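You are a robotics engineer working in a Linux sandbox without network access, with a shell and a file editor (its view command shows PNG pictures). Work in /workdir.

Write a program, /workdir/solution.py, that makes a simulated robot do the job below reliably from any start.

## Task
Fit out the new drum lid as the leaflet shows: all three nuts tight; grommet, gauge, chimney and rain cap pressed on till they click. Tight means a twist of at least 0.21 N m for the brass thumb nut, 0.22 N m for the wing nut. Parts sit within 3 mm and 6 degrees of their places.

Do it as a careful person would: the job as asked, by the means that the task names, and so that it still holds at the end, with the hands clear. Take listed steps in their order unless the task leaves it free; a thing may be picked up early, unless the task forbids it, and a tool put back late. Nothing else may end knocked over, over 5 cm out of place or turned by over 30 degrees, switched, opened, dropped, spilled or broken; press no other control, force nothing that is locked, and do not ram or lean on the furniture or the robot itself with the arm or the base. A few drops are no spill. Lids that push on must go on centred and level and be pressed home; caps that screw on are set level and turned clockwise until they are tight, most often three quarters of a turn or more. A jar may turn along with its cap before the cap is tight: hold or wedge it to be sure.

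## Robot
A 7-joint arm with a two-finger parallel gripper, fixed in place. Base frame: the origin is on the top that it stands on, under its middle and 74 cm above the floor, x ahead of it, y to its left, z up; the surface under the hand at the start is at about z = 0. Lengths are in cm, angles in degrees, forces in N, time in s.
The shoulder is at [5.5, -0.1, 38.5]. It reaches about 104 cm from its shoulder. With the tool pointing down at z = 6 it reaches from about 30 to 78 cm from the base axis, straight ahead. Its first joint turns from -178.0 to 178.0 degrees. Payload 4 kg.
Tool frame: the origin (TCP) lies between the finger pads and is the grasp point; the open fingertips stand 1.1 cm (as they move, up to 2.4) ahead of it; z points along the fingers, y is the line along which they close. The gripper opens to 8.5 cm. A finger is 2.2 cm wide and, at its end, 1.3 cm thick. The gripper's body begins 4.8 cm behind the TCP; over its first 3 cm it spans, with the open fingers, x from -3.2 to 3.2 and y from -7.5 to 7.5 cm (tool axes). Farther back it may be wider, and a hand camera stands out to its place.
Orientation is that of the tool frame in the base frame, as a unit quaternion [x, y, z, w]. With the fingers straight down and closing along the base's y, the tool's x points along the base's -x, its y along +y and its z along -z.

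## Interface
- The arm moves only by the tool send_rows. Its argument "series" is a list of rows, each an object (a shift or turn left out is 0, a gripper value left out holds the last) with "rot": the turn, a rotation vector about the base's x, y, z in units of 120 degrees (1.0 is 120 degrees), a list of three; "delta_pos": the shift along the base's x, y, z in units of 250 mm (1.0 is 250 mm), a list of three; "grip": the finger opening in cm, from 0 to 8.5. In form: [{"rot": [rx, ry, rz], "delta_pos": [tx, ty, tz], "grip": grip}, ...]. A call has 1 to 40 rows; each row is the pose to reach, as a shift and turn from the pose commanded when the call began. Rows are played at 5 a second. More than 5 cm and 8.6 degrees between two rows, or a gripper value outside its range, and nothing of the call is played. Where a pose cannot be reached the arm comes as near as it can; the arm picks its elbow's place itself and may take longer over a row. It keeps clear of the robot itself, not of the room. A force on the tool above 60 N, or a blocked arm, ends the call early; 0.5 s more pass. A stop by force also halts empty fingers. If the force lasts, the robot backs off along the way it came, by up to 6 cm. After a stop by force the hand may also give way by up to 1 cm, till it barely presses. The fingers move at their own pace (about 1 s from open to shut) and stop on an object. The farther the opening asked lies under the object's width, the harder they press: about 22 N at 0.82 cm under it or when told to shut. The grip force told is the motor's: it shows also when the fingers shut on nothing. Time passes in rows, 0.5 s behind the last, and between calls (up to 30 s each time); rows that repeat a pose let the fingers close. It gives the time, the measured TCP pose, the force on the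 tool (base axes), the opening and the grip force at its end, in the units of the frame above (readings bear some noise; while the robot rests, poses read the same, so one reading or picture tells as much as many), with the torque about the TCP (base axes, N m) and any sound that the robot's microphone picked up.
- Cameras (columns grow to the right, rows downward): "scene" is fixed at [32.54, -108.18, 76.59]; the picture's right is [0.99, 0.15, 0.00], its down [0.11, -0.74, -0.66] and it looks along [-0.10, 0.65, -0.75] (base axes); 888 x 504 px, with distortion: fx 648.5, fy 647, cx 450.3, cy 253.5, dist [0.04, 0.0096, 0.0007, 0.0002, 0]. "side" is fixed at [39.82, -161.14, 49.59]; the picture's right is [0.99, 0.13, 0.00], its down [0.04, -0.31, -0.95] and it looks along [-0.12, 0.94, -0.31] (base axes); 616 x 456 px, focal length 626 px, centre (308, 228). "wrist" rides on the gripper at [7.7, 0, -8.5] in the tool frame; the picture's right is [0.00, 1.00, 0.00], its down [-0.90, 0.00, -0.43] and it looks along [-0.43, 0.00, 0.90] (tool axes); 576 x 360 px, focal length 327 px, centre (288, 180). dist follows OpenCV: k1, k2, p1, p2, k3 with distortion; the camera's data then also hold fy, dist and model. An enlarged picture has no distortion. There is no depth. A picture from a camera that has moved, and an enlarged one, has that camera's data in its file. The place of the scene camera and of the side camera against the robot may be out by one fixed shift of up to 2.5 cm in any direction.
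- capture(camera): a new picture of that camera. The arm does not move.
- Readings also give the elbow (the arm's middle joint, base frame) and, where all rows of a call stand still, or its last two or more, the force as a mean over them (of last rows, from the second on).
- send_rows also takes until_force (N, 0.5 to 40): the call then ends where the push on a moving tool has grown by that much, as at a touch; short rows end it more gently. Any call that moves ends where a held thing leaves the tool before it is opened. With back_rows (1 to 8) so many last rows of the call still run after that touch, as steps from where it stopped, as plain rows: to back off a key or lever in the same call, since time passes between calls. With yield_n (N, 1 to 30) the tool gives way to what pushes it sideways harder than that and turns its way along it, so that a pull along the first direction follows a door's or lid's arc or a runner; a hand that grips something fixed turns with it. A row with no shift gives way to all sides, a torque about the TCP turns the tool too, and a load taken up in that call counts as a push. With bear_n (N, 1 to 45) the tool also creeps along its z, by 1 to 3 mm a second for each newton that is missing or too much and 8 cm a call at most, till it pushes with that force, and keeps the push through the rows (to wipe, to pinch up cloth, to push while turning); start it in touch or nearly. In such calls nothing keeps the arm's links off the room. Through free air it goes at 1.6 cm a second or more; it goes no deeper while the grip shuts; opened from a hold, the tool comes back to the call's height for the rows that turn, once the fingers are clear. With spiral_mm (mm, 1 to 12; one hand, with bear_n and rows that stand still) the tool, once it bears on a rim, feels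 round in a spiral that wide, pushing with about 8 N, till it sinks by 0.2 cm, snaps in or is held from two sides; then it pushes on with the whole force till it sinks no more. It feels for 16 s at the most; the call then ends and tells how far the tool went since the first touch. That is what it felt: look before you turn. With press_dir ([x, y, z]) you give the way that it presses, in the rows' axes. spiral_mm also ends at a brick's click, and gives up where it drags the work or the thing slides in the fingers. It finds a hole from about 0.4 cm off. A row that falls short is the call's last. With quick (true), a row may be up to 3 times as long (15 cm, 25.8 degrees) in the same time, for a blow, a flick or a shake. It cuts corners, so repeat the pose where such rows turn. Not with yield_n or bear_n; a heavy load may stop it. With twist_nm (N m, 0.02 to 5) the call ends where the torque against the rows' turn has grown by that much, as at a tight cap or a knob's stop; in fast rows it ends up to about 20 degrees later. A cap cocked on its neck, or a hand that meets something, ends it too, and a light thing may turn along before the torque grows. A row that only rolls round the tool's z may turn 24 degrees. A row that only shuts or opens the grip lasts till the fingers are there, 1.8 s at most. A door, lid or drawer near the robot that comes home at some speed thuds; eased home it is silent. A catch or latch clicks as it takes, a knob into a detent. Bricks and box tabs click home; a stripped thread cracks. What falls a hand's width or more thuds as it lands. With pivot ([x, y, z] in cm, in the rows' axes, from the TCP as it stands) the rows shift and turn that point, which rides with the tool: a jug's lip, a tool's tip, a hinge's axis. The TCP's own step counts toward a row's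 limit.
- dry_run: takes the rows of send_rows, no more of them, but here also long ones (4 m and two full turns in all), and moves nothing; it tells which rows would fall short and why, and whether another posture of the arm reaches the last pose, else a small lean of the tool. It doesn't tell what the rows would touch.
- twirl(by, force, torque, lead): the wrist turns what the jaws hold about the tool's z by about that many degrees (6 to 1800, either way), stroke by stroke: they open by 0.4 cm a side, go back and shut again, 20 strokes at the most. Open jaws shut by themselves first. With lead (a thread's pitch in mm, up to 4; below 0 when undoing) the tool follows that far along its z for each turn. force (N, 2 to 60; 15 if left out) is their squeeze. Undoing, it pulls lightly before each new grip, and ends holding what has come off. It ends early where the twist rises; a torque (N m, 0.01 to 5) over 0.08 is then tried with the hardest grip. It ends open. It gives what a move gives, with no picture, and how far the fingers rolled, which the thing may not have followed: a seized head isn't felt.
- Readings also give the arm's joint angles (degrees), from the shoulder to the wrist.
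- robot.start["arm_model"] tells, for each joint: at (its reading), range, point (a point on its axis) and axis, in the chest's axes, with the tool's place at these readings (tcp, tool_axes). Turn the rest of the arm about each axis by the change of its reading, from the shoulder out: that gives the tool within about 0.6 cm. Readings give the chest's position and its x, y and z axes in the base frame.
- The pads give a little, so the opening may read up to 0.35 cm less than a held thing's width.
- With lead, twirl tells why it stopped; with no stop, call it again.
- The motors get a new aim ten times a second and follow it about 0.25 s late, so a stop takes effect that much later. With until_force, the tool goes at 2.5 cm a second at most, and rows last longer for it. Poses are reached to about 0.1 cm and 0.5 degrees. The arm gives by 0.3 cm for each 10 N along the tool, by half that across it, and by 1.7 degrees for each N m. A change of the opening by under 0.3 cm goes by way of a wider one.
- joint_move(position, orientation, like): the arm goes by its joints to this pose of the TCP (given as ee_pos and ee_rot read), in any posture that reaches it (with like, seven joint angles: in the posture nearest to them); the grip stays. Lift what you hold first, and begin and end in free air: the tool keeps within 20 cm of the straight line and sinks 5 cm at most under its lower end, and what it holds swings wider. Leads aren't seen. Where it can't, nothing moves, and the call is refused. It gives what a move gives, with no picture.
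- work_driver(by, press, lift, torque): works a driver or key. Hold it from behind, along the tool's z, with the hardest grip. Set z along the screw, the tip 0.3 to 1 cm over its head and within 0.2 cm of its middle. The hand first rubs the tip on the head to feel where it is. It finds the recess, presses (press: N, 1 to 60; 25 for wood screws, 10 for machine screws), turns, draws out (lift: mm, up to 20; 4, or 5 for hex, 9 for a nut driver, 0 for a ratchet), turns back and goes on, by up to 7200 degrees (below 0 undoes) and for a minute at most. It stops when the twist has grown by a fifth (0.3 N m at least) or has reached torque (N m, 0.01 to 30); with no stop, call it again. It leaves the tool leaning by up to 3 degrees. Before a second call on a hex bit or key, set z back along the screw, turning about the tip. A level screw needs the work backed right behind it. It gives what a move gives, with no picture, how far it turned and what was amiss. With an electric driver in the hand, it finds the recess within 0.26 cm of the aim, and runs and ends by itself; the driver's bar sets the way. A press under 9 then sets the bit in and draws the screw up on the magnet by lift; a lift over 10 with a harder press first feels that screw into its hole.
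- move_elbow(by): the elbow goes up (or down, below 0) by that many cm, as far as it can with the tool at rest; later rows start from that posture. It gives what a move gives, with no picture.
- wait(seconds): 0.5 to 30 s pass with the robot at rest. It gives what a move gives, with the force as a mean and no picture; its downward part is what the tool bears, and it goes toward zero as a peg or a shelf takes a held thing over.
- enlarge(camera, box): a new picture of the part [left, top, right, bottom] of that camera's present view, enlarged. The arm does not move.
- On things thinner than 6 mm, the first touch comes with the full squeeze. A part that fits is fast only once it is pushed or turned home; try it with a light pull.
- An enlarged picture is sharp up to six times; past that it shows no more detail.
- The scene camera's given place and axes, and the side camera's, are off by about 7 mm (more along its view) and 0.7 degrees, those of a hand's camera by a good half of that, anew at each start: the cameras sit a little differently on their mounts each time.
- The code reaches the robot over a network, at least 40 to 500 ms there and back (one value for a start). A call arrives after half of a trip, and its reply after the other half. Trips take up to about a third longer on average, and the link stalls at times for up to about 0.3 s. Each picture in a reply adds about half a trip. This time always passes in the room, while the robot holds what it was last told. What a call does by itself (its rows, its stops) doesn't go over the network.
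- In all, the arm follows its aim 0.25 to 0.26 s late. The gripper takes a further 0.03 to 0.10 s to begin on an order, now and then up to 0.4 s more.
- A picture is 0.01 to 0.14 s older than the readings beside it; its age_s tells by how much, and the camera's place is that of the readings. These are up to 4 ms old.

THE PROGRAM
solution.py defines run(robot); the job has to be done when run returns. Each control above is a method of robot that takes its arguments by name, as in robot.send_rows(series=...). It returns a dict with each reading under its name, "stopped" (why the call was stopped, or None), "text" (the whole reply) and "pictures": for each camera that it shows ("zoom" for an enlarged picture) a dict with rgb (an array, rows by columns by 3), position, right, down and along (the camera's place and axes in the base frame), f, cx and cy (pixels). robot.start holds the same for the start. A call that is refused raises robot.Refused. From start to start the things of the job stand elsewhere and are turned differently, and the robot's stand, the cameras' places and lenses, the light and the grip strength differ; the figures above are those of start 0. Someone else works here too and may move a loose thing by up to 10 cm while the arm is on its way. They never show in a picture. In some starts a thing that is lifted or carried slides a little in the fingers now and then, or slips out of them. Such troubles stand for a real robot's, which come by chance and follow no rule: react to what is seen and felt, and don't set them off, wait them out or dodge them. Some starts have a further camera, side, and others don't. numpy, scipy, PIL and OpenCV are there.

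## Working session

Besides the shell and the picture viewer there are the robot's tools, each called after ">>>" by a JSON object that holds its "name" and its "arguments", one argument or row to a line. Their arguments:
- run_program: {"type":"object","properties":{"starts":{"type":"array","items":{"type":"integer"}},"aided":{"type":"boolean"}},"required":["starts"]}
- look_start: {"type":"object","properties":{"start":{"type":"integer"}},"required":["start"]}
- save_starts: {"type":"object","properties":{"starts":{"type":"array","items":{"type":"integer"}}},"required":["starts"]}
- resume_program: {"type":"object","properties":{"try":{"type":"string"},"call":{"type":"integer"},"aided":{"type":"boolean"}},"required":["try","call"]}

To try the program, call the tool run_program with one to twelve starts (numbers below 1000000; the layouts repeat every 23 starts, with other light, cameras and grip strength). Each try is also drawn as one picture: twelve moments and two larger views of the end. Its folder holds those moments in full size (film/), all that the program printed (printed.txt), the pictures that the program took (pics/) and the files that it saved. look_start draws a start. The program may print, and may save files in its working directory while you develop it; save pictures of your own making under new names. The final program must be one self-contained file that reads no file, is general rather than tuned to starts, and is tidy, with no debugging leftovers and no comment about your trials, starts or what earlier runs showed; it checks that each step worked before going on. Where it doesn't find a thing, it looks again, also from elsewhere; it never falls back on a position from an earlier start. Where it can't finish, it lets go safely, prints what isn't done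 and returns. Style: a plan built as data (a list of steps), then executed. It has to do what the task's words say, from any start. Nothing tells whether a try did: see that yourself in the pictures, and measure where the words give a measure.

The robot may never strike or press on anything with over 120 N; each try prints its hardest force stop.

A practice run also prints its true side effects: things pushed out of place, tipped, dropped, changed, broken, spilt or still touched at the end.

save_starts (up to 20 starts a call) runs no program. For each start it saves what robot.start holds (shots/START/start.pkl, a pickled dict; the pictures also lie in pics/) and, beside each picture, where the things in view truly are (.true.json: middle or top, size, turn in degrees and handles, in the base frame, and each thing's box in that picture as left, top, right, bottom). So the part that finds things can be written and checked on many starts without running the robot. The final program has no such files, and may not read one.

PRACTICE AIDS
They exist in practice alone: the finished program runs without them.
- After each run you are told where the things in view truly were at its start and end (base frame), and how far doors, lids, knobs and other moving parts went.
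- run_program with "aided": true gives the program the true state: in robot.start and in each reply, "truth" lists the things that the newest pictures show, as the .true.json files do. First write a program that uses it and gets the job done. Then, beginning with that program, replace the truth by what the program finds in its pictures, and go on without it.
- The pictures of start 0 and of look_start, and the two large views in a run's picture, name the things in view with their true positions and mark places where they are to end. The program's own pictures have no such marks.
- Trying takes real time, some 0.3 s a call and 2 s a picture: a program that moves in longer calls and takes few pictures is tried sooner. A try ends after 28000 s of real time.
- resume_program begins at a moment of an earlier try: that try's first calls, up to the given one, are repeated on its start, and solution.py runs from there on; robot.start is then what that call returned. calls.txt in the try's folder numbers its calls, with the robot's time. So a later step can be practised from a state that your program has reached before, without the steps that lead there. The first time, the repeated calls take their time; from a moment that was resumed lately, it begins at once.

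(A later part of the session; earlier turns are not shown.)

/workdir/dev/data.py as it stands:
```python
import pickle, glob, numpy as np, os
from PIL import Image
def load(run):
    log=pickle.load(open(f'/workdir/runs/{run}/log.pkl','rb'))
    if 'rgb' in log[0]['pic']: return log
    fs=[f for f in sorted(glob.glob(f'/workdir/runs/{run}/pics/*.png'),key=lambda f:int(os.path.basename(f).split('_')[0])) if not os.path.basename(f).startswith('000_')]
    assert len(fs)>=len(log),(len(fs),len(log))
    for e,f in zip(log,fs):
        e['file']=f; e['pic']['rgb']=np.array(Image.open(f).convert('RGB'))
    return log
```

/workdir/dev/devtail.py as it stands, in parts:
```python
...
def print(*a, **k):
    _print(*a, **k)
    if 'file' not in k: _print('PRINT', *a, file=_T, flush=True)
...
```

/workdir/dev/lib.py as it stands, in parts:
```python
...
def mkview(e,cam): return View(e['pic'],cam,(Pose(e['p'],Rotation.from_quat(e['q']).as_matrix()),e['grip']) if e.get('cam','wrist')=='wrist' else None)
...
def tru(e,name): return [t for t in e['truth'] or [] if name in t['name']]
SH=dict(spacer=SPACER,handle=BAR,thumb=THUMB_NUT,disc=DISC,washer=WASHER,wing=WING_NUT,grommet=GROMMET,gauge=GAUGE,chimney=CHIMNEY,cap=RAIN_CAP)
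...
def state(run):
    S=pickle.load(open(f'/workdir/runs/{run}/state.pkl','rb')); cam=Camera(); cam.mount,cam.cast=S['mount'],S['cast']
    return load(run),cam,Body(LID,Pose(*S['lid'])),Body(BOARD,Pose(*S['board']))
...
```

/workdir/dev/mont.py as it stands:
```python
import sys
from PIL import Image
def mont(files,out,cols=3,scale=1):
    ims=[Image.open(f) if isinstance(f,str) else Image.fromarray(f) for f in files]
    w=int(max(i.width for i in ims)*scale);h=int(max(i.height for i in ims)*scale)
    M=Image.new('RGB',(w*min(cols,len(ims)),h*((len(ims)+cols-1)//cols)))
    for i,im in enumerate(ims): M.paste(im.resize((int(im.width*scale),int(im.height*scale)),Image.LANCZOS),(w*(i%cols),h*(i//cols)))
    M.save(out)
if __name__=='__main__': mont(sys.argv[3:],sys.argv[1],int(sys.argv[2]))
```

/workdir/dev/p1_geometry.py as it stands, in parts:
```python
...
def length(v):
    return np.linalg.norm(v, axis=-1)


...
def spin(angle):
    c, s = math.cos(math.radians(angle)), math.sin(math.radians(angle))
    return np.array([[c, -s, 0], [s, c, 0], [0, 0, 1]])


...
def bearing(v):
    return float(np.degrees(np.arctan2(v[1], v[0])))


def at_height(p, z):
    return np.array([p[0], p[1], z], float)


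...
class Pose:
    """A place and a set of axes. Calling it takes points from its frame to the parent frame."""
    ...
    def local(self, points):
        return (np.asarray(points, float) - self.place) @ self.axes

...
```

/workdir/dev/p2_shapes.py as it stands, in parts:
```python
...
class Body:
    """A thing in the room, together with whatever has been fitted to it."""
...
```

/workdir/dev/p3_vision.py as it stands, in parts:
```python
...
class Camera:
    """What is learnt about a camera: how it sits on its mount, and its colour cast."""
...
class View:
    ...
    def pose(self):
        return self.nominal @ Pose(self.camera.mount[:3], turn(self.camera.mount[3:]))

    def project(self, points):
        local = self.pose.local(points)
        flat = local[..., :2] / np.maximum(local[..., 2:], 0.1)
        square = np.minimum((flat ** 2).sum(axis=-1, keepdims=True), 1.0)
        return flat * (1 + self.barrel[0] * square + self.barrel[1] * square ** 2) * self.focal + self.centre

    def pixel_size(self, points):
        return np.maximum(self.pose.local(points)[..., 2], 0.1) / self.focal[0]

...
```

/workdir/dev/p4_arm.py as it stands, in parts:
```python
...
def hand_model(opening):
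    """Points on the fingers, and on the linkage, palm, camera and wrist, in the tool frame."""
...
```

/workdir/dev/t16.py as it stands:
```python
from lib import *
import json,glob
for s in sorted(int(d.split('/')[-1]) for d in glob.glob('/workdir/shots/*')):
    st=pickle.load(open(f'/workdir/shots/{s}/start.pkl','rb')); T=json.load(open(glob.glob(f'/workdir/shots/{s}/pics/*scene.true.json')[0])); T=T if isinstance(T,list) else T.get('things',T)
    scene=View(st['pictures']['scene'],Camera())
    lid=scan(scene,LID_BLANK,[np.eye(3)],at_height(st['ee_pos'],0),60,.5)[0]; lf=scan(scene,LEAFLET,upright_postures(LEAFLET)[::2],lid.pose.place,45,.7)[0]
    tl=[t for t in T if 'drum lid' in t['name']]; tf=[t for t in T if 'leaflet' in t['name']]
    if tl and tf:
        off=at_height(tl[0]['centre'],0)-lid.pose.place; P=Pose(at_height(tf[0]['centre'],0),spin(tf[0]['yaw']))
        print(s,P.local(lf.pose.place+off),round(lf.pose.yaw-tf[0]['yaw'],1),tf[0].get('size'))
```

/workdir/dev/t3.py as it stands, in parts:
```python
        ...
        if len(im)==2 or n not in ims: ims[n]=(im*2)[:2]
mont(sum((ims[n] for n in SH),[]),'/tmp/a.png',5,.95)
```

>>> {"name": "run_program", "arguments": {
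  "starts": [0,1,2,3,4,5,6,7],
  "aided": true
}}

```text
start 0: the program ran to its end; ended at 103 s after 22 calls; force stops 0; side effects: none; picture: runs/021_start0/film.png
truly, at the start (base frame, cm): new drum lid middle [13.8, -31.8, 5.0], turned -46.0 degrees; steel spacer middle [28.3, -53.7, 2.2], turned -45.0 degrees; steel spacer middle [31.8, -57.3, 2.2], turned -45.0 degrees; wooden handle bar middle [28.6, -63.3, 2.8], turned -45.0 degrees; damper disc middle [36.1, -49.5, 2.9], turned -45.0 degrees; copper washer middle [42.4, -55.9, 2.2], turned -45.0 degrees; brass thumb nut middle [36.4, -61.9, 1.8], turned -45.0 degrees; brass thumb nut middle [41.0, -66.5, 1.8], turned -45.0 degrees; wing nut middle [37.5, -72.1, 2.1], turned -45.0 degrees; chimney pipe middle [41.4, -42.8, 4.5], turned -45.0 degrees; red rain cap middle [47.4, -48.8, 3.0], turned -45.0 degrees; blue grommet middle [48.1, -60.8, 2.4], turned -45.0 degrees; pit gauge middle [53.7, -55.2, 4.5], turned -45.0 degrees; hardware board middle [39.2, -56.9, 2.8], turned -45.0 degrees; leaflet middle [44.4, -21.4, 13.3], turned -41.0 degrees
truly, at the end (base frame, cm): new drum lid middle [13.8, -31.8, 5.0], turned -46.0 degrees; steel spacer middle [28.3, -53.7, 2.2], turned -45.0 degrees; steel spacer middle [31.8, -57.3, 2.2], turned -45.0 degrees; wooden handle bar middle [28.6, -63.3, 2.8], turned -45.0 degrees; damper disc middle [36.1, -49.5, 2.9], turned -45.0 degrees; copper washer middle [42.4, -55.9, 2.2], turned -45.0 degrees; brass thumb nut middle [36.4, -61.9, 1.8], turned -45.0 degrees; brass thumb nut middle [41.0, -66.5, 1.8], turned -45.0 degrees; wing nut middle [37.5, -72.1, 2.1], turned -45.0 degrees; chimney pipe middle [41.4, -42.8, 4.5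], turned -45.0 degrees; red rain cap middle [47.4, -48.8, 3.0], turned -45.0 degrees; blue grommet middle [48.1, -60.8, 2.4], turned -45.0 degrees; pit gauge middle [53.7, -55.2, 4.5], turned -45.0 degrees; hardware board middle [39.2, -56.9, 2.8], turned -45.0 degrees; leaflet middle [44.4, -21.4, 13.3], turned -41.0 degrees; foil-wrapped roll middle [58.7, -60.8, -27.3], turned -42.0 degrees
FAILED a part lies where the hand cannot take it
FAILED a part lies where the hand cannot take it
end t 102.6 calls 22 cpu 112

start 1: the program ran to its end; ended at 439 s after 195 calls; force stops 0; side effects: none; picture: runs/021_start1/film.png
truly, at the start (base frame, cm): new drum lid middle [13.9, -33.3, 5.0], turned -46.0 degrees; steel spacer middle [28.3, -53.7, 2.2], turned -45.0 degrees; steel spacer middle [31.8, -57.3, 2.2], turned -45.0 degrees; wooden handle bar middle [28.6, -63.3, 2.8], turned -45.0 degrees; damper disc middle [36.1, -49.5, 2.9], turned -45.0 degrees; copper washer middle [42.4, -55.9, 2.2], turned -45.0 degrees; brass thumb nut middle [36.4, -61.9, 1.8], turned -45.0 degrees; brass thumb nut middle [41.0, -66.5, 1.8], turned -45.0 degrees; wing nut middle [37.5, -72.1, 2.1], turned -45.0 degrees; chimney pipe middle [41.4, -42.8, 4.5], turned -45.0 degrees; red rain cap middle [47.4, -48.8, 3.0], turned -45.0 degrees; blue grommet middle [48.1, -60.8, 2.4], turned -45.0 degrees; pit gauge middle [53.7, -55.2, 4.5], turned -45.0 degrees
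truly, at the end (base frame, cm): new drum lid middle [13.9, -33.3, 5.0], turned -46.0 degrees; steel spacer middle [28.3, -53.7, 2.2], turned -45.0 degrees; steel spacer middle [31.8, -57.3, 2.2], turned -45.0 degrees; wooden handle bar middle [28.6, -63.3, 2.8], turned -45.0 degrees; damper disc middle [36.1, -49.5, 2.9], turned -45.0 degrees; copper washer middle [42.4, -55.9, 2.2], turned -45.0 degrees; brass thumb nut middle [36.4, -61.9, 1.8], turned -45.0 degrees; brass thumb nut middle [45.7, -54.7, 1.8], turned 156.0 degrees; wing nut middle [37.5, -72.1, 2.1], turned -45.0 degrees; chimney pipe middle [41.4, -42.8, 4.5], turned -45.0 degrees; red rain cap middle [47.4, -48.8, 3.0], turned -45.0 degrees; blue grommet middle [41.3, -63.3, 2.0], turned -55.0 degrees; pit gauge middle [53.7, -55.2, 4.5], turned -45.0 degrees; hardware board middle [39.2, -56.9, 2.8], turned -45.0 degrees; leaflet middle [45.7, -24.7, 13.3], turned -46.0 degrees
end t 438.4 calls 195 cpu 152

start 2: the program ran to its end; ended at 418 s after 156 calls; force stops 0; side effects: none; picture: runs/021_start2/film.png
truly, at the start (base frame, cm): new drum lid middle [14.6, -34.7, 5.0], turned -45.0 degrees; steel spacer middle [28.3, -53.7, 2.2], turned -45.0 degrees; steel spacer middle [31.8, -57.3, 2.2], turned -45.0 degrees; wooden handle bar middle [28.6, -63.3, 2.8], turned -45.0 degrees; damper disc middle [36.1, -49.5, 2.9], turned -45.0 degrees; copper washer middle [42.4, -55.9, 2.2], turned -45.0 degrees; brass thumb nut middle [36.4, -61.9, 1.8], turned -45.0 degrees; brass thumb nut middle [41.0, -66.5, 1.8], turned -45.0 degrees; wing nut middle [37.5, -72.1, 2.1], turned -45.0 degrees; chimney pipe middle [41.4, -42.8, 4.5], turned -45.0 degrees;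 red rain cap middle [47.4, -48.8, 3.0], turned -45.0 degrees; blue grommet middle [48.1, -60.8, 2.4], turned -45.0 degrees; pit gauge middle [53.7, -55.2, 4.5], turned -45.0 degrees; leaflet middle [37.5, -16.4, 13.3], turned -44.0 degrees
truly, at the end (base frame, cm): new drum lid middle [14.6, -34.7, 5.0], turned -45.0 degrees; steel spacer middle [28.3, -53.7, 2.2], turned -45.0 degrees; steel spacer middle [31.6, -57.5, 2.2], turned -45.0 degrees; wooden handle bar middle [28.6, -63.3, 2.8], turned -45.0 degrees; damper disc middle [36.1, -49.5, 2.9], turned -45.0 degrees; copper washer middle [42.4, -55.9, 2.2], turned -45.0 degrees; brass thumb nut middle [36.4, -61.9, 1.8], turned -45.0 degrees; brass thumb nut middle [43.3, -52.7, 1.8], turned -32.0 degrees; wing nut middle [37.5, -72.1, 2.1], turned -45.0 degrees; chimney pipe middle [41.4, -42.8, 4.5], turned -45.0 degrees; red rain cap middle [47.4, -48.8, 3.0], turned -45.0 degrees; blue grommet middle [34.8, -57.1, 2.0], turned -85.0 degrees; pit gauge middle [53.7, -55.2, 4.5], turned -45.0 degrees; hardware board middle [39.2, -56.9, 2.8], turned -45.0 degrees; leaflet middle [37.5, -16.4, 13.3], turned -44.0 degrees
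truly, parts that move: brown takeout box right front ear turns from 90 (shut) to 0 (open) degrees: -0 at the start, -0 to -0 on the way, -0 at the end; brown takeout box front wall turns from 90 (shut) to 0 (open) degrees: 0 at the start, 0 to 0 on the way, 0 at the end
end t 417.7 calls 156 cpu 165

start 3: the program ran to its end; ended at 407 s after 168 calls; force stops 0; side effects: none; picture: runs/021_start3/film.png
truly, at the start (base frame, cm): new drum lid middle [14.3, -31.7, 5.0], turned -44.0 degrees; steel spacer middle [28.3, -53.7, 2.2], turned -45.0 degrees; steel spacer middle [31.8, -57.3, 2.2], turned -45.0 degrees; wooden handle bar middle [28.6, -63.3, 2.8], turned -45.0 degrees; damper disc middle [36.1, -49.5, 2.9], turned -45.0 degrees; copper washer middle [42.4, -55.9, 2.2], turned -45.0 degrees; brass thumb nut middle [36.4, -61.9, 1.8], turned -45.0 degrees; brass thumb nut middle [41.0, -66.5, 1.8], turned -45.0 degrees; wing nut middle [37.5, -72.1, 2.1], turned -45.0 degrees; chimney pipe middle [41.4, -42.8, 4.5], turned -45.0 degrees; red rain cap middle [47.4, -48.8, 3.0], turned -45.0 degrees; blue grommet middle [48.1, -60.8, 2.4], turned -45.0 degrees; pit gauge middle [53.7, -55.2, 4.5], turned -45.0 degrees; leaflet middle [44.0, -20.1, 13.3], turned -42.0 degrees; hardware board middle [39.2, -56.9, 2.8], turned -45.0 degrees
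truly, at the end (base frame, cm): new drum lid middle [14.3, -31.7, 5.0], turned -44.0 degrees; steel spacer middle [28.3, -53.7, 2.2], turned -45.0 degrees; steel spacer middle [31.8, -57.3, 2.2], turned -45.0 degrees; wooden handle bar middle [28.6, -63.3, 2.8], turned -45.0 degrees; damper disc middle [36.0, -49.5, 2.9], turned -53.0 degrees; copper washer middle [42.4, -55.9, 2.2], turned -45.0 degrees; brass thumb nut middle [36.4, -61.9, 1.8], turned -45.0 degrees; brass thumb nut middle [35.0, -56.9, 1.8], turned 140.0 degrees; wing nut middle [37.5, -72.1, 2.1], turned -45.0 degrees; chimney pipe middle [41.4, -42.8, 4.5], turned -45.0 degrees; red rain cap middle [47.4, -48.8, 3.0], turned -45.0 degrees; blue grommet middle [45.5, -54.8, 2.0], turned 33.0 degrees; pit gauge middle [53.7, -55.2, 4.5], turned -45.0 degrees; hardware board middle [39.2, -56.9, 2.8], turned -45.0 degrees; leaflet middle [44.0, -20.1, 13.3], turned -42.0 degrees; brown takeout box right inner wall middle [46.2, -47.6, -29.8], turned to 0.0 degrees (shut 90.0, open 0.0)
truly, parts that move: brown takeout box right front ear turns from 90 (shut) to 0 (open) degrees: -0 at the start, -0 to -0 on the way, -0 at the end; brown takeout box right inner wall turns from 90 (shut) to 0 (open) degrees: 0 at the start, 0 to 0 on the way, 0 at the end
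end t 406.8 calls 168 cpu 158

start 4: the program ran to its end; ended at 23 s after 1 calls; force stops 0; side effects: none; picture: runs/021_start4/film.png
truly, at the start (base frame, cm): new drum lid middle [14.8, -33.7, 5.0], turned -40.0 degrees; steel spacer middle [28.3, -53.7, 2.2], turned -45.0 degrees; steel spacer middle [31.8, -57.3, 2.2], turned -45.0 degrees; wooden handle bar middle [28.6, -63.3, 2.8], turned -45.0 degrees; damper disc middle [36.1, -49.5, 2.9], turned -45.0 degrees; copper washer middle [42.4, -55.9, 2.2], turned -45.0 degrees; brass thumb nut middle [36.4, -61.9, 1.8], turned -45.0 degrees; brass thumb nut middle [41.0, -66.5, 1.8], turned -45.0 degrees; wing nut middle [37.5, -72.1, 2.1], turned -45.0 degrees; chimney pipe middle [41.4, -42.8, 4.5], turned -45.0 degrees; red rain cap middle [47.4, -48.8, 3.0], turned -45.0 degrees; blue grommet middle [48.1, -60.8, 2.4], turned -45.0 degrees; pit gauge middle [53.7, -55.2, 4.5], turned -45.0 degrees; leaflet middle [46.3, -23.4, 13.3], turned -44.0 degrees
truly, at the end (base frame, cm): new drum lid middle [14.8, -33.7, 5.0], turned -40.0 degrees; steel spacer middle [28.3, -53.7, 2.2], turned -45.0 degrees; steel spacer middle [31.8, -57.3, 2.2], turned -45.0 degrees; wooden handle bar middle [28.6, -63.3, 2.8], turned -45.0 degrees; damper disc middle [36.1, -49.5, 2.9], turned -45.0 degrees; copper washer middle [42.4, -55.9, 2.2], turned -45.0 degrees; brass thumb nut middle [36.4, -61.9, 1.8], turned -45.0 degrees; brass thumb nut middle [41.0, -66.5, 1.8], turned -45.0 degrees; wing nut middle [37.5, -72.1, 2.1], turned -45.0 degrees; chimney pipe middle [41.4, -42.8, 4.5], turned -45.0 degrees; red rain cap middle [47.4, -48.8, 3.0], turned -45.0 degrees; blue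 grommet middle [48.1, -60.8, 2.4], turned -45.0 degrees; pit gauge middle [53.7, -55.2, 4.5], turned -45.0 degrees
^^^^^^^^^^
  File "solution.py", line 1005, in survey
    if self.find_lid():
       ~~~~~~~~~~~~~^^
  File "solution.py", line 1020, in find_lid
    view, = self.look(centre + UP * LID_TOP, 33, CENTRED)
            ~~~~~~~~~^^^^^^^^^^^^^^^^^^^^^^^^^^^^^^^^^^^^
  File "solution.py", line 993, in look
    self.arm.travel(pose, relief, None if self.arm.holding else WIDE_OPEN)
    ~~~~~~~~~~~~~~~^^^^^^^^^^^^^^^^^^^^^^^^^^^^^^^^^^^^^^^^^^^^^^^^^^^^^^^
  File "solution.py", line 914, in travel
    self.follow(self.aim.towards(way[0], 3.0))
    ~~~~~~~~~~~^^^^^^^^^^^^^^^^^^^^^^^^^^^^^^^
  File "solution.py", line 1687, in _follow
    return _fo(s, poses, grip, **limit)
  File "solution.py", line 840, in follow
    stopped = self.act("send_rows", series=rows, **limit)
  File "solution.py", line 830, in act
    raise Trouble("a pose was out of reach")
<run_path>.Trouble: a pose was out of reach

end t 23.0 calls 1 cpu 22

start 5: the program ran to its end; ended at 371 s after 141 calls; force stops 0; side effects: none; picture: runs/021_start5/film.png
truly, at the start (base frame, cm): new drum lid middle [14.9, -32.6, 5.0], turned -49.0 degrees; steel spacer middle [28.3, -53.7, 2.2], turned -45.0 degrees; steel spacer middle [31.8, -57.3, 2.2], turned -45.0 degrees; wooden handle bar middle [28.6, -63.3, 2.8], turned -45.0 degrees; damper disc middle [36.1, -49.5, 2.9], turned -45.0 degrees; copper washer middle [42.4, -55.9, 2.2], turned -45.0 degrees; brass thumb nut middle [36.4, -61.9, 1.8], turned -45.0 degrees; brass thumb nut middle [41.0, -66.5, 1.8], turned -45.0 degrees; wing nut middle [37.5, -72.1, 2.1], turned -45.0 degrees; chimney pipe middle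 [41.4, -42.8, 4.5], turned -45.0 degrees; red rain cap middle [47.4, -48.8, 3.0], turned -45.0 degrees; blue grommet middle [48.1, -60.8, 2.4], turned -45.0 degrees; pit gauge middle [53.7, -55.2, 4.5], turned -45.0 degrees; hardware board middle [39.2, -56.9, 2.8], turned -45.0 degrees; leaflet middle [44.1, -19.8, 13.3], turned -48.0 degrees
truly, at the end (base frame, cm): new drum lid middle [14.9, -32.6, 5.0], turned -49.0 degrees; steel spacer middle [28.3, -53.7, 2.2], turned -45.0 degrees; steel spacer middle [31.8, -57.3, 2.2], turned -45.0 degrees; wooden handle bar middle [28.6, -63.3, 2.8], turned -45.0 degrees; damper disc middle [36.0, -49.5, 2.9], turned -45.0 degrees; copper washer middle [42.4, -55.8, 2.2], turned -45.0 degrees; brass thumb nut middle [45.5, -54.7, 1.8], turned 104.0 degrees; brass thumb nut middle [41.0, -66.5, 1.8], turned -45.0 degrees; wing nut middle [37.5, -72.1, 2.1], turned -45.0 degrees; chimney pipe middle [41.3, -42.8, 4.5], turned -45.0 degrees; red rain cap middle [49.5, -50.9, 3.0], turned -46.0 degrees; blue grommet middle [37.5, -58.8, 2.0], turned -98.0 degrees; pit gauge middle [53.7, -55.1, 4.5], turned -45.0 degrees; hardware board middle [39.2, -56.9, 2.8], turned -45.0 degrees; leaflet middle [44.1, -19.8, 13.3], turned -48.0 degrees
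end t 370.9 calls 141 cpu 147

start 6: the program ran to its end; ended at 22 s after 1 calls; force stops 0; side effects: none; picture: runs/021_start6/film.png
truly, at the start (base frame, cm): new drum lid middle [14.5, -33.4, 5.0], turned -46.0 degrees; steel spacer middle [28.3, -53.7, 2.2], turned -45.0 degrees; steel spacer middle [31.8, -57.3, 2.2], turned -45.0 degrees; wooden handle bar middle [28.6, -63.3, 2.8], turned -45.0 degrees; damper disc middle [36.1, -49.5, 2.9], turned -45.0 degrees; copper washer middle [42.4, -55.9, 2.2], turned -45.0 degrees; brass thumb nut middle [36.4, -61.9, 1.8], turned -45.0 degrees; brass thumb nut middle [41.0, -66.5, 1.8], turned -45.0 degrees; wing nut middle [37.5, -72.1, 2.1], turned -45.0 degrees; chimney pipe middle [41.4, -42.8, 4.5], turned -45.0 degrees; red rain cap middle [47.4, -48.8, 3.0], turned -45.0 degrees; blue grommet middle [48.1, -60.8, 2.4], turned -45.0 degrees; pit gauge middle [53.7, -55.2, 4.5], turned -45.0 degrees; leaflet middle [44.0, -21.0, 13.3], turned -46.0 degrees; hardware board middle [39.2, -56.9, 2.8], turned -45.0 degrees
truly, at the end (base frame, cm): new drum lid middle [14.5, -33.4, 5.0], turned -46.0 degrees; steel spacer middle [28.3, -53.7, 2.2], turned -45.0 degrees; steel spacer middle [31.8, -57.3, 2.2], turned -45.0 degrees; wooden handle bar middle [28.6, -63.3, 2.8], turned -45.0 degrees; damper disc middle [36.1, -49.5, 2.9], turned -45.0 degrees; copper washer middle [42.4, -55.9, 2.2], turned -45.0 degrees; brass thumb nut middle [36.4, -61.9, 1.8], turned -45.0 degrees; brass thumb nut middle [41.0, -66.5, 1.8], turned -45.0 degrees; wing nut middle [37.5, -72.1, 2.1], turned -45.0 degrees; chimney pipe middle [41.4, -42.8, 4.5], turned -45.0 degrees; red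 rain cap middle [47.4, -48.8, 3.0], turned -45.0 degrees; blue grommet middle [48.1, -60.8, 2.4], turned -45.0 degrees; pit gauge middle [53.7, -55.2, 4.5], turned -45.0 degrees
^^^^^^^^^^
  File "solution.py", line 1005, in survey
    if self.find_lid():
       ~~~~~~~~~~~~~^^
  File "solution.py", line 1020, in find_lid
    view, = self.look(centre + UP * LID_TOP, 33, CENTRED)
            ~~~~~~~~~^^^^^^^^^^^^^^^^^^^^^^^^^^^^^^^^^^^^
  File "solution.py", line 993, in look
    self.arm.travel(pose, relief, None if self.arm.holding else WIDE_OPEN)
    ~~~~~~~~~~~~~~~^^^^^^^^^^^^^^^^^^^^^^^^^^^^^^^^^^^^^^^^^^^^^^^^^^^^^^^
  File "solution.py", line 914, in travel
    self.follow(self.aim.towards(way[0], 3.0))
    ~~~~~~~~~~~^^^^^^^^^^^^^^^^^^^^^^^^^^^^^^^
  File "solution.py", line 1687, in _follow
    return _fo(s, poses, grip, **limit)
  File "solution.py", line 840, in follow
    stopped = self.act("send_rows", series=rows, **limit)
  File "solution.py", line 830, in act
    raise Trouble("a pose was out of reach")
<run_path>.Trouble: a pose was out of reach

end t 22.4 calls 1 cpu 21

start 7: the program ran to its end; ended at 484 s after 196 calls; force stops 0; side effects: none; picture: runs/021_start7/film.png
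truly, at the start (base frame, cm): new drum lid middle [15.5, -33.7, 5.0], turned -51.0 degrees; steel spacer middle [28.3, -53.7, 2.2], turned -45.0 degrees; steel spacer middle [31.8, -57.3, 2.2], turned -45.0 degrees; wooden handle bar middle [28.6, -63.3, 2.8], turned -45.0 degrees; damper disc middle [36.1, -49.5, 2.9], turned -45.0 degrees; copper washer middle [42.4, -55.9, 2.2], turned -45.0 degrees; brass thumb nut middle [36.4, -61.9, 1.8], turned -45.0 degrees; brass thumb nut middle [41.0, -66.5, 1.8], turned -45.0 degrees; wing nut middle [37.5, -72.1, 2.1], turned -45.0 degrees; chimney pipe middle [41.4, -42.8, 4.5], turned -45.0 degrees; red rain cap middle [47.4, -48.8, 3.0], turned -45.0 degrees; blue grommet middle [48.1, -60.8, 2.4], turned -45.0 degrees; pit gauge middle [53.7, -55.2, 4.5], turned -45.0 degrees
truly, at the end (base frame, cm): new drum lid middle [15.5, -33.7, 5.0], turned -51.0 degrees; steel spacer middle [28.3, -53.8, 2.2], turned -45.0 degrees; steel spacer middle [31.8, -57.3, 2.2], turned -45.0 degrees; wooden handle bar middle [28.6, -63.3, 2.8], turned -45.0 degrees; damper disc middle [36.1, -49.5, 2.9], turned -45.0 degrees; copper washer middle [42.4, -55.9, 2.2], turned -45.0 degrees; brass thumb nut middle [45.7, -54.8, 1.8], turned -31.0 degrees; brass thumb nut middle [41.0, -66.5, 1.8], turned -45.0 degrees; wing nut middle [37.5, -72.1, 2.1], turned -45.0 degrees; chimney pipe middle [41.4, -42.8, 4.5], turned -45.0 degrees; red rain cap middle [47.4, -48.8, 3.0], turned -45.0 degrees; blue grommet middle [35.1, -61.1, 2.0], turned 3.0 degrees; pit gauge middle [53.7, -55.2, 4.5], turned -45.0 degrees; hardware board middle [39.2, -56.9, 2.8], turned -45.0 degrees
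end t 483.1 calls 196 cpu 140
```

```bash
cd /workdir/dev; for s in 4 6; do head -8 ../runs/021_start$s/trace.txt | cut -c1-250; done; grep -v "send\|picture" ../runs/021_start0/trace.txt | cut -c1-200 | head -40; grep -h measure_leaflet ../runs/021_start*/trace.txt; export OMP_NUM_THREADS=1; timeout 400 python3 t16.py
```

```text
scan 1 postures [0.7s]
scan 36 postures [2.7s]
scan 36 postures [16.0s]
    1 send 16 t 23.0 [44.64, -13.69, 61.78] F [-0.1, 0.1, 0.4] [0.02, -0.03, 0.0] g 8.5 0.0 [-3, 18, 31, 46, -11, 118, -152]   out of reach, approached as far as the arm can
PRINT ^^^^^^^^^^
  File "solution.py", line 1005, in survey
    if self.find_lid():
       ~~~~~~~~~~~~~^^
scan 1 postures [1.0s]
scan 36 postures [2.9s]
scan 36 postures [14.9s]
    1 send 16 t 22.4 [46.77, -27.66, 58.36] F [0.2, -0.6, -0.2] [0.0, 0.02, 0.0] g 8.55 0.0 [-32, 30, 7, 32, -4, 118, -144]   out of reach, approached as far as the arm can
PRINT ^^^^^^^^^^
  File "solution.py", line 1005, in survey
    if self.find_lid():
       ~~~~~~~~~~~~~^^
scan 1 postures [0.8s]
scan 36 postures [3.0s]
scan 36 postures [23.7s]
refine new drum lid [1, 1, 0] q 0.51 moved [ 0.15 -0.03  0.  ] [ 0.    0.   -1.12] [ 14.19 -31.97   0.  ] tilt 0.0 yaw -46.1 | true-est [-0.39  0.17  0.05] tilt 0 yaw -46.0
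refine new drum lid [1, 1, 0.03] q 0.75 moved [-0.3   0.24 -0.01] [0.   0.   0.27] [ 13.89 -31.73  -0.01] tilt 0.0 yaw -45.8 | true-est [-0.09 -0.07  0.06] tilt 0 yaw -46.0
calibrate mount [ 0.22  0.34  0.41  0.16  0.09 -0.24] cast [1.09 0.98 0.93] [1.8s]
measure_leaflet [ 44.55 -21.19  -0.01] tilt 0.0 yaw -41.1 margin 0.4 [3.2s]
scan 36 postures [1.9s]
scan 1 postures [2.3s]
pin_down cap 0.77 [ 47.5 -48.6   2.7] t0; 0.09 [ 36.6 -50.3   1.8] t0; | true-est [-0.09 -0.16  0.25] tilt 0 yaw -45.0 [2.9s]
scan 36 postures [15.8s]
pin_down handle 0.54 [ 28.6 -63.2   2.6] t0; 0.18 [ 32.5 -66.8   2.2] t0; | true-est [-0.05 -0.1   0.21] tilt 0 yaw -45.0 [3.0s]
scan 12 postures [5.7s]
pin_down disc 0.68 [ 36.1 -49.4   2.6] t0; 0.05 [ 19.  -69.9   0.4] t0; | true-est [-0.02 -0.1   0.31] tilt 0 yaw -45.0 [1.8s]
scan 1 postures [2.8s]
pin_down gauge 0.41 [ 53.8 -55.1   4.3] t0; 0.07 [ 22.9 -45.3   7.5] t0; | true-est [-0.1  -0.14  0.21] tilt 0 yaw -45.0 [1.9s]
scan 1 postures [2.6s]
pin_down gauge 0.42 [ 53.9 -55.1   4.3] t0; 0.07 [ 23.1 -45.4   7.8] t0; | true-est [-0.18 -0.08  0.21] tilt 0 yaw -45.0 [1.3s]
scan 1 postures [0.5s]
pin_down grommet 0.80 [ 48.2 -60.8   2.3] t0; 0.80 [ 48.2 -60.8   2.3] t0; | true-est [-0.06 -0.03  0.12] tilt 0 yaw -45.0 [1.0s]
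scan 1 postures [0.4s]
pin_down thumb 0.67 [ 36.5 -61.8   1.8] t0; 0.66 [ 41.1 -66.4   1.8] t0; | true-est [-0.07 -0.07 -0.05] tilt 0 yaw -45.0 [0.9s]
scan 1 postures [0.5s]
pin_down thumb 0.66 [ 41.1 -66.4   1.8] t0; 0.12 [ 42.7 -55.9   0.9] t18; | true-est [-0.09 -0.06  0.03] tilt 0 yaw -45.0 [1.2s]
scan 1 postures [0.3s]
pin_down washer 0.66 [ 42.5 -55.8   2. ] t0; | true-est [-0.11 -0.13  0.22] tilt 0 yaw -45.0 [0.3s]
scan 1 postures [2.8s]
pin_down chimney 0.13 [ 18.7 -44.8   3.5] t0; 0.03 [ 26.9 -75.7   3.2] t0; | true-est [22.72  1.96  0.96] tilt 0 yaw -45.0 [2.6s]
scan 1 postures [3.0s]
pin_down chimney 0.71 [ 41.4 -42.8   4.4] t0; 0.13 [ 18.8 -44.8   3.7] t0; | true-est [-0.02 -0.03  0.06] tilt 0 yaw -45.0 [1.5s]
scan 12 postures [4.9s]
pin_down wing 0.69 [ 37.6 -72.1   1.8] t0; 0.51 [ 37.6 -72.1   1.9] t0; | true-est [-0.06  0.01  0.28] tilt 0 yaw -45.0 [1.3s]
scan 1 postures [0.6s]
pin_down spacer 0.71 [ 31.9 -57.2   2. ] t0; 0.69 [ 28.3 -53.7   2.1] t0; | true-est [-0.06 -0.09  0.17] tilt 0 yaw -45.0 [1.0s]
scan 1 postures [0.5s]
pin_down spacer 0.69 [ 28.3 -53.7   2.1] t0; 0.21 [ 53.9 -41.2   1.3] t0; | true-est [-0.02 -0.01  0.1 ] tilt 0 yaw -45.0 [0.9s]
===== thumb
recognise thumb q 0.59 [ 36.49 -61.81   1.02] tilt 0.0 yaw 0.0 | true-est [-0.09 -0.09  0.03] tilt 0 yaw -45.0 [0.3s]
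best none [0.1s]
PRINT FAILED a part lies where the hand cannot take it
measure_leaflet [ 44.55 -21.19  -0.01] tilt 0.0 yaw -41.1 margin 0.4 [3.2s]
measure_leaflet [ 45.79 -24.48  -0.  ] tilt 0.0 yaw -46.2 margin 0.4 [2.9s]
measure_leaflet [ 37.52 -16.21  -0.  ] tilt 0.0 yaw -43.6 margin 0.4 [2.5s]
measure_leaflet [ 44.05 -19.95  -0.  ] tilt 0.0 yaw -42.0 margin 0.4 [3.9s]
measure_leaflet [ 44.15 -19.44   0.  ] tilt 0.0 yaw -47.4 margin 0.4 [2.4s]
measure_leaflet [ 44.87 -19.97  -0.01] tilt 0.0 yaw -44.8 margin 0.4 [2.5s]
0 [1.59 0.73 0.  ] 1.0 [42.0, 19.3, 26.5]
2 [1.54 1.89 0.  ] 4.0 [42.0, 19.3, 26.5]
3 [-0.41  1.74  0.  ] 2.0 [42.0, 19.3, 26.5]
4 [-1.84 -0.77  0.  ] 4.0 [42.0, 19.3, 26.5]
5 [-0.24  1.03  0.  ] -2.0 [42.0, 19.3, 26.5]
6 [-0.26  1.6   0.  ] -4.0 [42.0, 19.3, 26.5]
8 [-1.77 -0.63  0.  ] 3.0 [42.0, 19.3, 26.5]
11 [-2.95 -1.57  0.  ] -2.0 [42.0, 19.3, 26.5]
```

```bash
cd /workdir/dev; cat > t23.py <<'EOF'
from lib import *
import glob
for d in sorted(glob.glob('/workdir/runs/020_start*')):
    L=pickle.load(open(d+'/log.pkl','rb')); t=[t for e in L for t in tru(e,'leaflet')][0]; P=Pose(at_height(t['centre'],0),spin(t['yaw']))
    s=d.split('start')[-1]
    first=[l for l in open(d+'/trace.txt') if ' send ' in l][0]
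    try:
        st=pickle.load(open(f'/workdir/shots/{s}/start.pkl','rb')); T=Pose(st['ee_pos'],Rotation.from_quat(st['ee_rot']).as_matrix())
        print(s,t['centre'],t['yaw'],'start',T.place,'local',P.local(T.place),'max y',P.local(T(hand_model(8.5)[1]))[:,1].max().round(1),'cam yaw',round(bearing(T.axes[:,0])))
    except FileNotFoundError: print(s,first[:90])
    ys=[P.local(Pose(e['p'],Rotation.from_quat(e['q']).as_matrix())(hand_model(8.5)[1]))[:,1].max() for e in L]; print('     max y in pictures',np.round(sorted(ys)[-3:],1))
EOF
python3 t23.py; ls ../shots; head -c 600 ../runs/021_start4/calls.txt
```

```text
0 [44.4, -21.4, 13.3] -41.0 start [ 14.85 -43.51  32.09] local [ -7.8  -36.07  32.09] max y -28.3 cam yaw 180
     max y in pictures [-5.6 -5.5 -5.4]
1 [45.7, -24.7, 13.3] -46.0 start [  4.04 -45.79  36.87] local [-13.77 -44.62  36.87] max y -37.1 cam yaw 180
     max y in pictures [-3.1 -2.8 -1.9]
11 [45.5, -22.1, 13.3] -48.0 start [ 42.18 -25.4   29.84] local [ 0.23 -4.68 29.84] max y 2.7 cam yaw 180
     max y in pictures [-4.9 -4.6 -4.4]
2 [37.5, -16.4, 13.3] -44.0 start [ 46.07 -28.82  36.99] local [14.79 -2.98 36.99] max y 4.6 cam yaw 180
     max y in pictures [-4.2 -4.2 -1.4]
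23     1 send 24 t 10.4 [16.38, -37.02, 26.74] F [-0.21, -0.1, -0.04] [-0.02, 0.01, 0.02] g 8
     max y in pictures [11.5 13.1 13.1]
3 [44.0, -20.1, 13.3] -42.0 start [ 20.32 -37.59  34.34] local [ -5.89 -28.84  34.34] max y -21.1 cam yaw 180
     max y in pictures [ 2.3  5.3 10.9]
4 [46.3, -23.4, 13.3] -44.0 start [ 44.56 -13.73  35.78] local [-7.97  5.75 35.78] max y 13.4 cam yaw 180
     max y in pictures [-1.5  1.2  3.6]
5 [44.1, -19.8, 13.3] -48.0 start [ 24.99 -46.15  32.06] local [  6.79 -31.83  32.06] max y -24.4 cam yaw 180
     max y in pictures [ 0.   5.1 10.5]
6 [44.0, -21.0, 13.3] -46.0 start [ 46.66 -27.79  33.25] local [ 6.73 -2.8  33.25] max y 4.7 cam yaw 180
     max y in pictures [-4.5 -3.9  1.5]
7 [44.7, -20.1, 13.3] -45.0 start [ -4.72 -45.73  35.14] local [-16.82 -53.07  35.14] max y -45.5 cam yaw 180
     max y in pictures [ 3.1  3.1 10.2]
8 [47.6, -23.0, 13.3] -43.0 start [ 51.02 -18.73  33.13] local [-0.41  5.46 33.13] max y 13.1 cam yaw 180
     max y in pictures [-0.3  2.3 10.4]
9 [43.9, -20.3, 13.3] -49.0 start [ 12.27 -49.49  35.85] local [  1.28 -43.02  35.85] max y -35.7 cam yaw 180
     max y in pictures [-6.8 -4.5 -3.6]
0
1
11
2
3
4
5
6
7
8
9
1 23.0 s send_rows
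```

View /workdir/runs/021_start4/film.png

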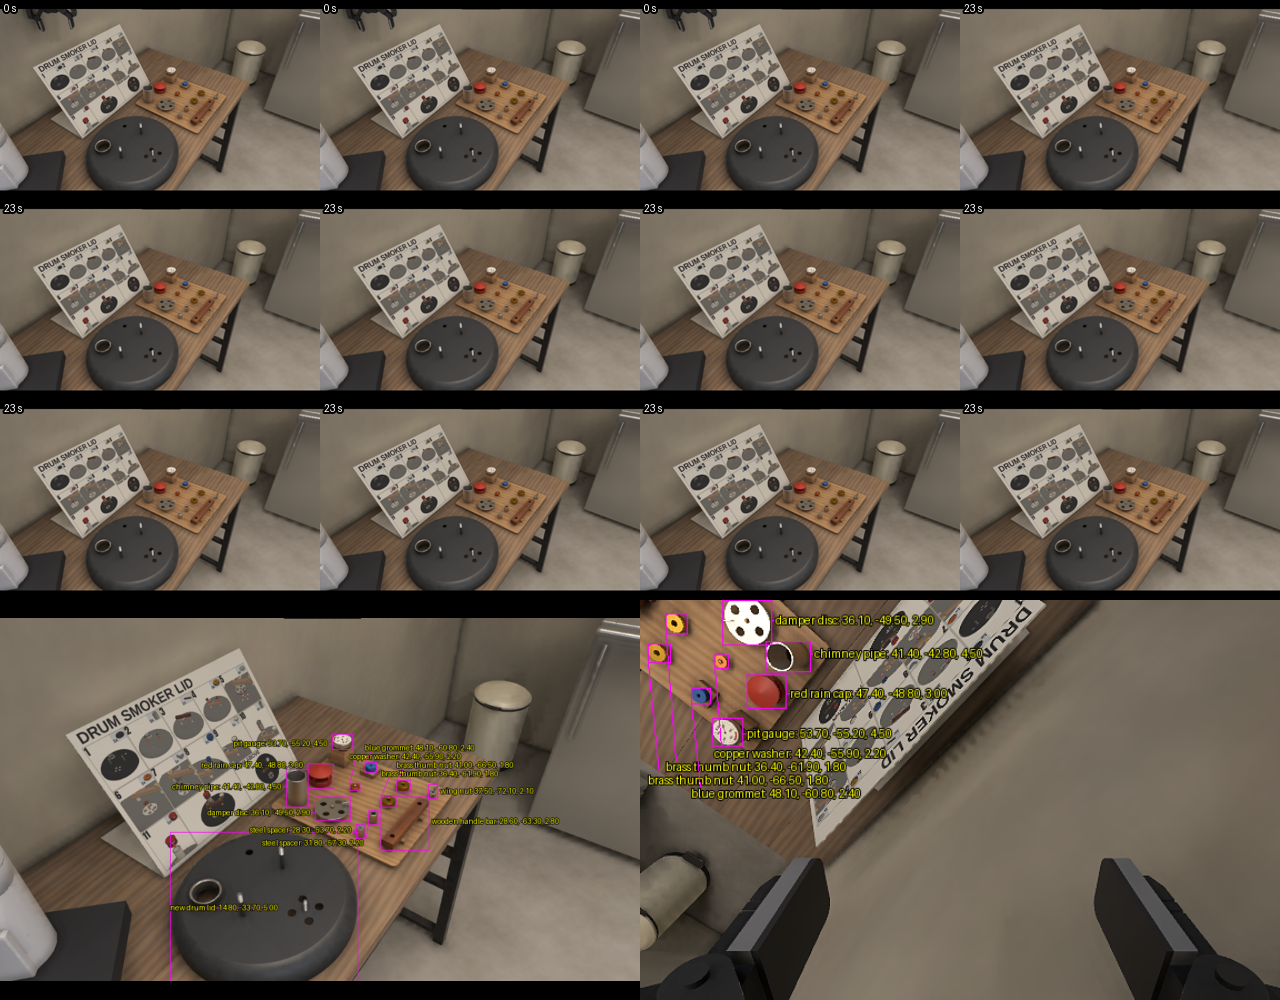

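```bash
cd /workdir/dev; cat > t24.py <<'EOF'
# gather close-up pairs with fits and truth into a small permanent set
from lib import *
import glob,os
D=pickle.load(open('pairs.pkl','rb')) if os.path.exists('pairs.pkl') else []
for d in sorted(sum((glob.glob(f'/workdir/runs/{p}') for p in sys.argv[1:]),[])):
    run=d.split('/')[-1]
    if not os.path.exists(d+'/fits.pkl') or any(e['run']==run for e in D): continue
    L,cam,lid,board=state(run); done=set()
    for f in pickle.load(open(d+'/fits.pkl','rb')):
        key=f['key']; T=tru(L[f['pic']],key)
        if key not in ('thumb','grommet') or f['q']<.4 or f['pic'] in done or not T: continue
        b=Body(SH[key],Pose(*f['fit'])); t=min(T,key=lambda t:length(np.array(t['centre'])-b.middle))
        if length(np.array(t['centre'])-b.middle)>1.3: continue
        done.add(f['pic']); es=[]
        for i in (f['pic']-1,f['pic']):
            e={k:v for k,v in L[i].items() if k!='truth'}; e['pic']=dict(e['pic']); e['pic']['rgb']=cv2.imencode('.jpg',e['pic']['rgb'],[1,97])[1]; es.append(e)
        D.append(dict(run=run,key=key,fit=f['fit'],q=f['q'],truth=t,views=es,mount=cam.mount,cast=cam.cast))
pickle.dump(D,open('pairs.pkl','wb')); print(len(D))
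EOF
cat >> lib.py <<'EOF'
def pairs():
    for d in pickle.load(open('/workdir/dev/pairs.pkl','rb')):
        cam=Camera(); cam.mount,cam.cast=d['mount'].copy(),d['cast']
        for e in d['views']: e['pic']['rgb']=cv2.imdecode(e['pic']['rgb'],1)
        yield d,[mkview(e,cam) for e in d['views']],Body(SH[d['key']],Pose(*d['fit']))
EOF
export OMP_NUM_THREADS=1; python3 t24.py '021_start*'; ls -la pairs.pkl; python3 - <<'EOF'
from lib import *
ims=[];seen=set()
for d,views,b in pairs():
    print(d['run'][4:],d['key'],d['truth']['tilt'],f"fit {b.pose.tilt:.0f} q{d['q']:.2f}",end=' | ')
    k=(d['run'],d['key'],round(d['truth']['tilt']/90))
    if k in seen or k[2]==1: continue
    seen.add(k); v=views[0]; c=np.array(d['truth']['centre']); h=int(2.2/v.pixel_size(c))
    im=cv2.resize(cv2.getRectSubPix(v.image.astype(np.uint8),(2*h,2*h),tuple(map(float,v.project(c)))),(260,260)); cv2.putText(im,f"{d['run'][9:]} t{d['truth']['tilt']}",(4,16),0,.55,(0,255,0),2); ims.append(im)
mont(ims[:24],'/tmp/a.png',6,1)
EOF
```

```text
68
-rw-r--r-- 1 agent agent 6153640 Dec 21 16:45 pairs.pkl
start0 thumb 0 fit 0 q0.59 | start0 grommet 0 fit 0 q0.90 | start1 thumb 0 fit 0 q0.58 | start1 thumb 0 fit 0 q0.58 | start1 thumb 0 fit 0 q0.57 | start1 thumb 0 fit 0 q0.61 | start1 thumb 0 fit 0 q0.55 | start1 thumb 0 fit 0 q0.61 | start1 thumb 0 fit 0 q0.58 | start1 grommet 0 fit 0 q0.81 | start1 grommet 0 fit 0 q0.87 | start1 grommet 0 fit 0 q0.89 | start1 grommet 0 fit 0 q0.88 | start1 grommet 0 fit 0 q0.89 | start1 grommet 0 fit 0 q0.86 | start1 grommet 0 fit 0 q0.88 | start2 thumb 0 fit 0 q0.58 | start2 thumb 90 fit 90 q0.54 | start2 thumb 90 fit 90 q0.48 | start2 thumb 180 fit 179 q0.54 | start2 thumb 180 fit 0 q0.55 | start2 thumb 180 fit 0 q0.57 | start2 grommet 0 fit 0 q0.82 | start2 grommet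 0 fit 0 q0.85 | start2 grommet 90 fit 91 q0.59 | start2 grommet 90 fit 90 q0.60 | start2 grommet 180 fit 0 q0.78 | start2 grommet 180 fit 0 q0.69 | start2 grommet 180 fit 0 q0.78 | start3 thumb 0 fit 0 q0.61 | start3 thumb 90 fit 90 q0.50 | start3 thumb 90 fit 90 q0.52 | start3 thumb 180 fit 0 q0.61 | start3 thumb 180 fit 0 q0.57 | start3 thumb 180 fit 0 q0.58 | start3 grommet 0 fit 0 q0.84 | start3 grommet 0 fit 0 q0.90 | start3 grommet 0 fit 0 q0.90 | start3 grommet 0 fit 0 q0.89 | start3 grommet 0 fit 0 q0.91 | start3 grommet 0 fit 0 q0.84 | start3 grommet 0 fit 0 q0.92 | start5 thumb 0 fit 0 q0.59 | start5 thumb 0 fit 0 q0.60 | start5 thumb 90 fit 95 q0.42 | start5 thumb 180 fit 29 q0.43 | start5 thumb 180 fit 0 q0.58 | start5 thumb 180 fit 179 q0.58 | start5 grommet 0 fit 0 q0.77 | start5 grommet 90 fit 91 q0.46 | start5 grommet 90 fit 90 q0.65 | start5 grommet 180 fit 0 q0.71 | start5 grommet 180 fit 0 q0.74 | start5 grommet 180 fit 0 q0.79 | start7 thumb 0 fit 0 q0.59 | start7 thumb 0 fit 0 q0.62 | start7 thumb 0 fit 0 q0.61 | start7 thumb 0 fit 0 q0.62 | start7 thumb 0 fit 0 q0.63 | start7 thumb 0 fit 0 q0.63 | start7 thumb 0 fit 0 q0.63 | start7 grommet 0 fit 0 q0.80 | start7 grommet 0 fit 0 q0.73 | start7 grommet 0 fit 0 q0.87 | start7 grommet 0 fit 0 q0.90 | start7 grommet 0 fit 0 q0.88 | start7 grommet 0 fit 0 q0.90 | start7 grommet 0 fit 0 q0.80 | 
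```

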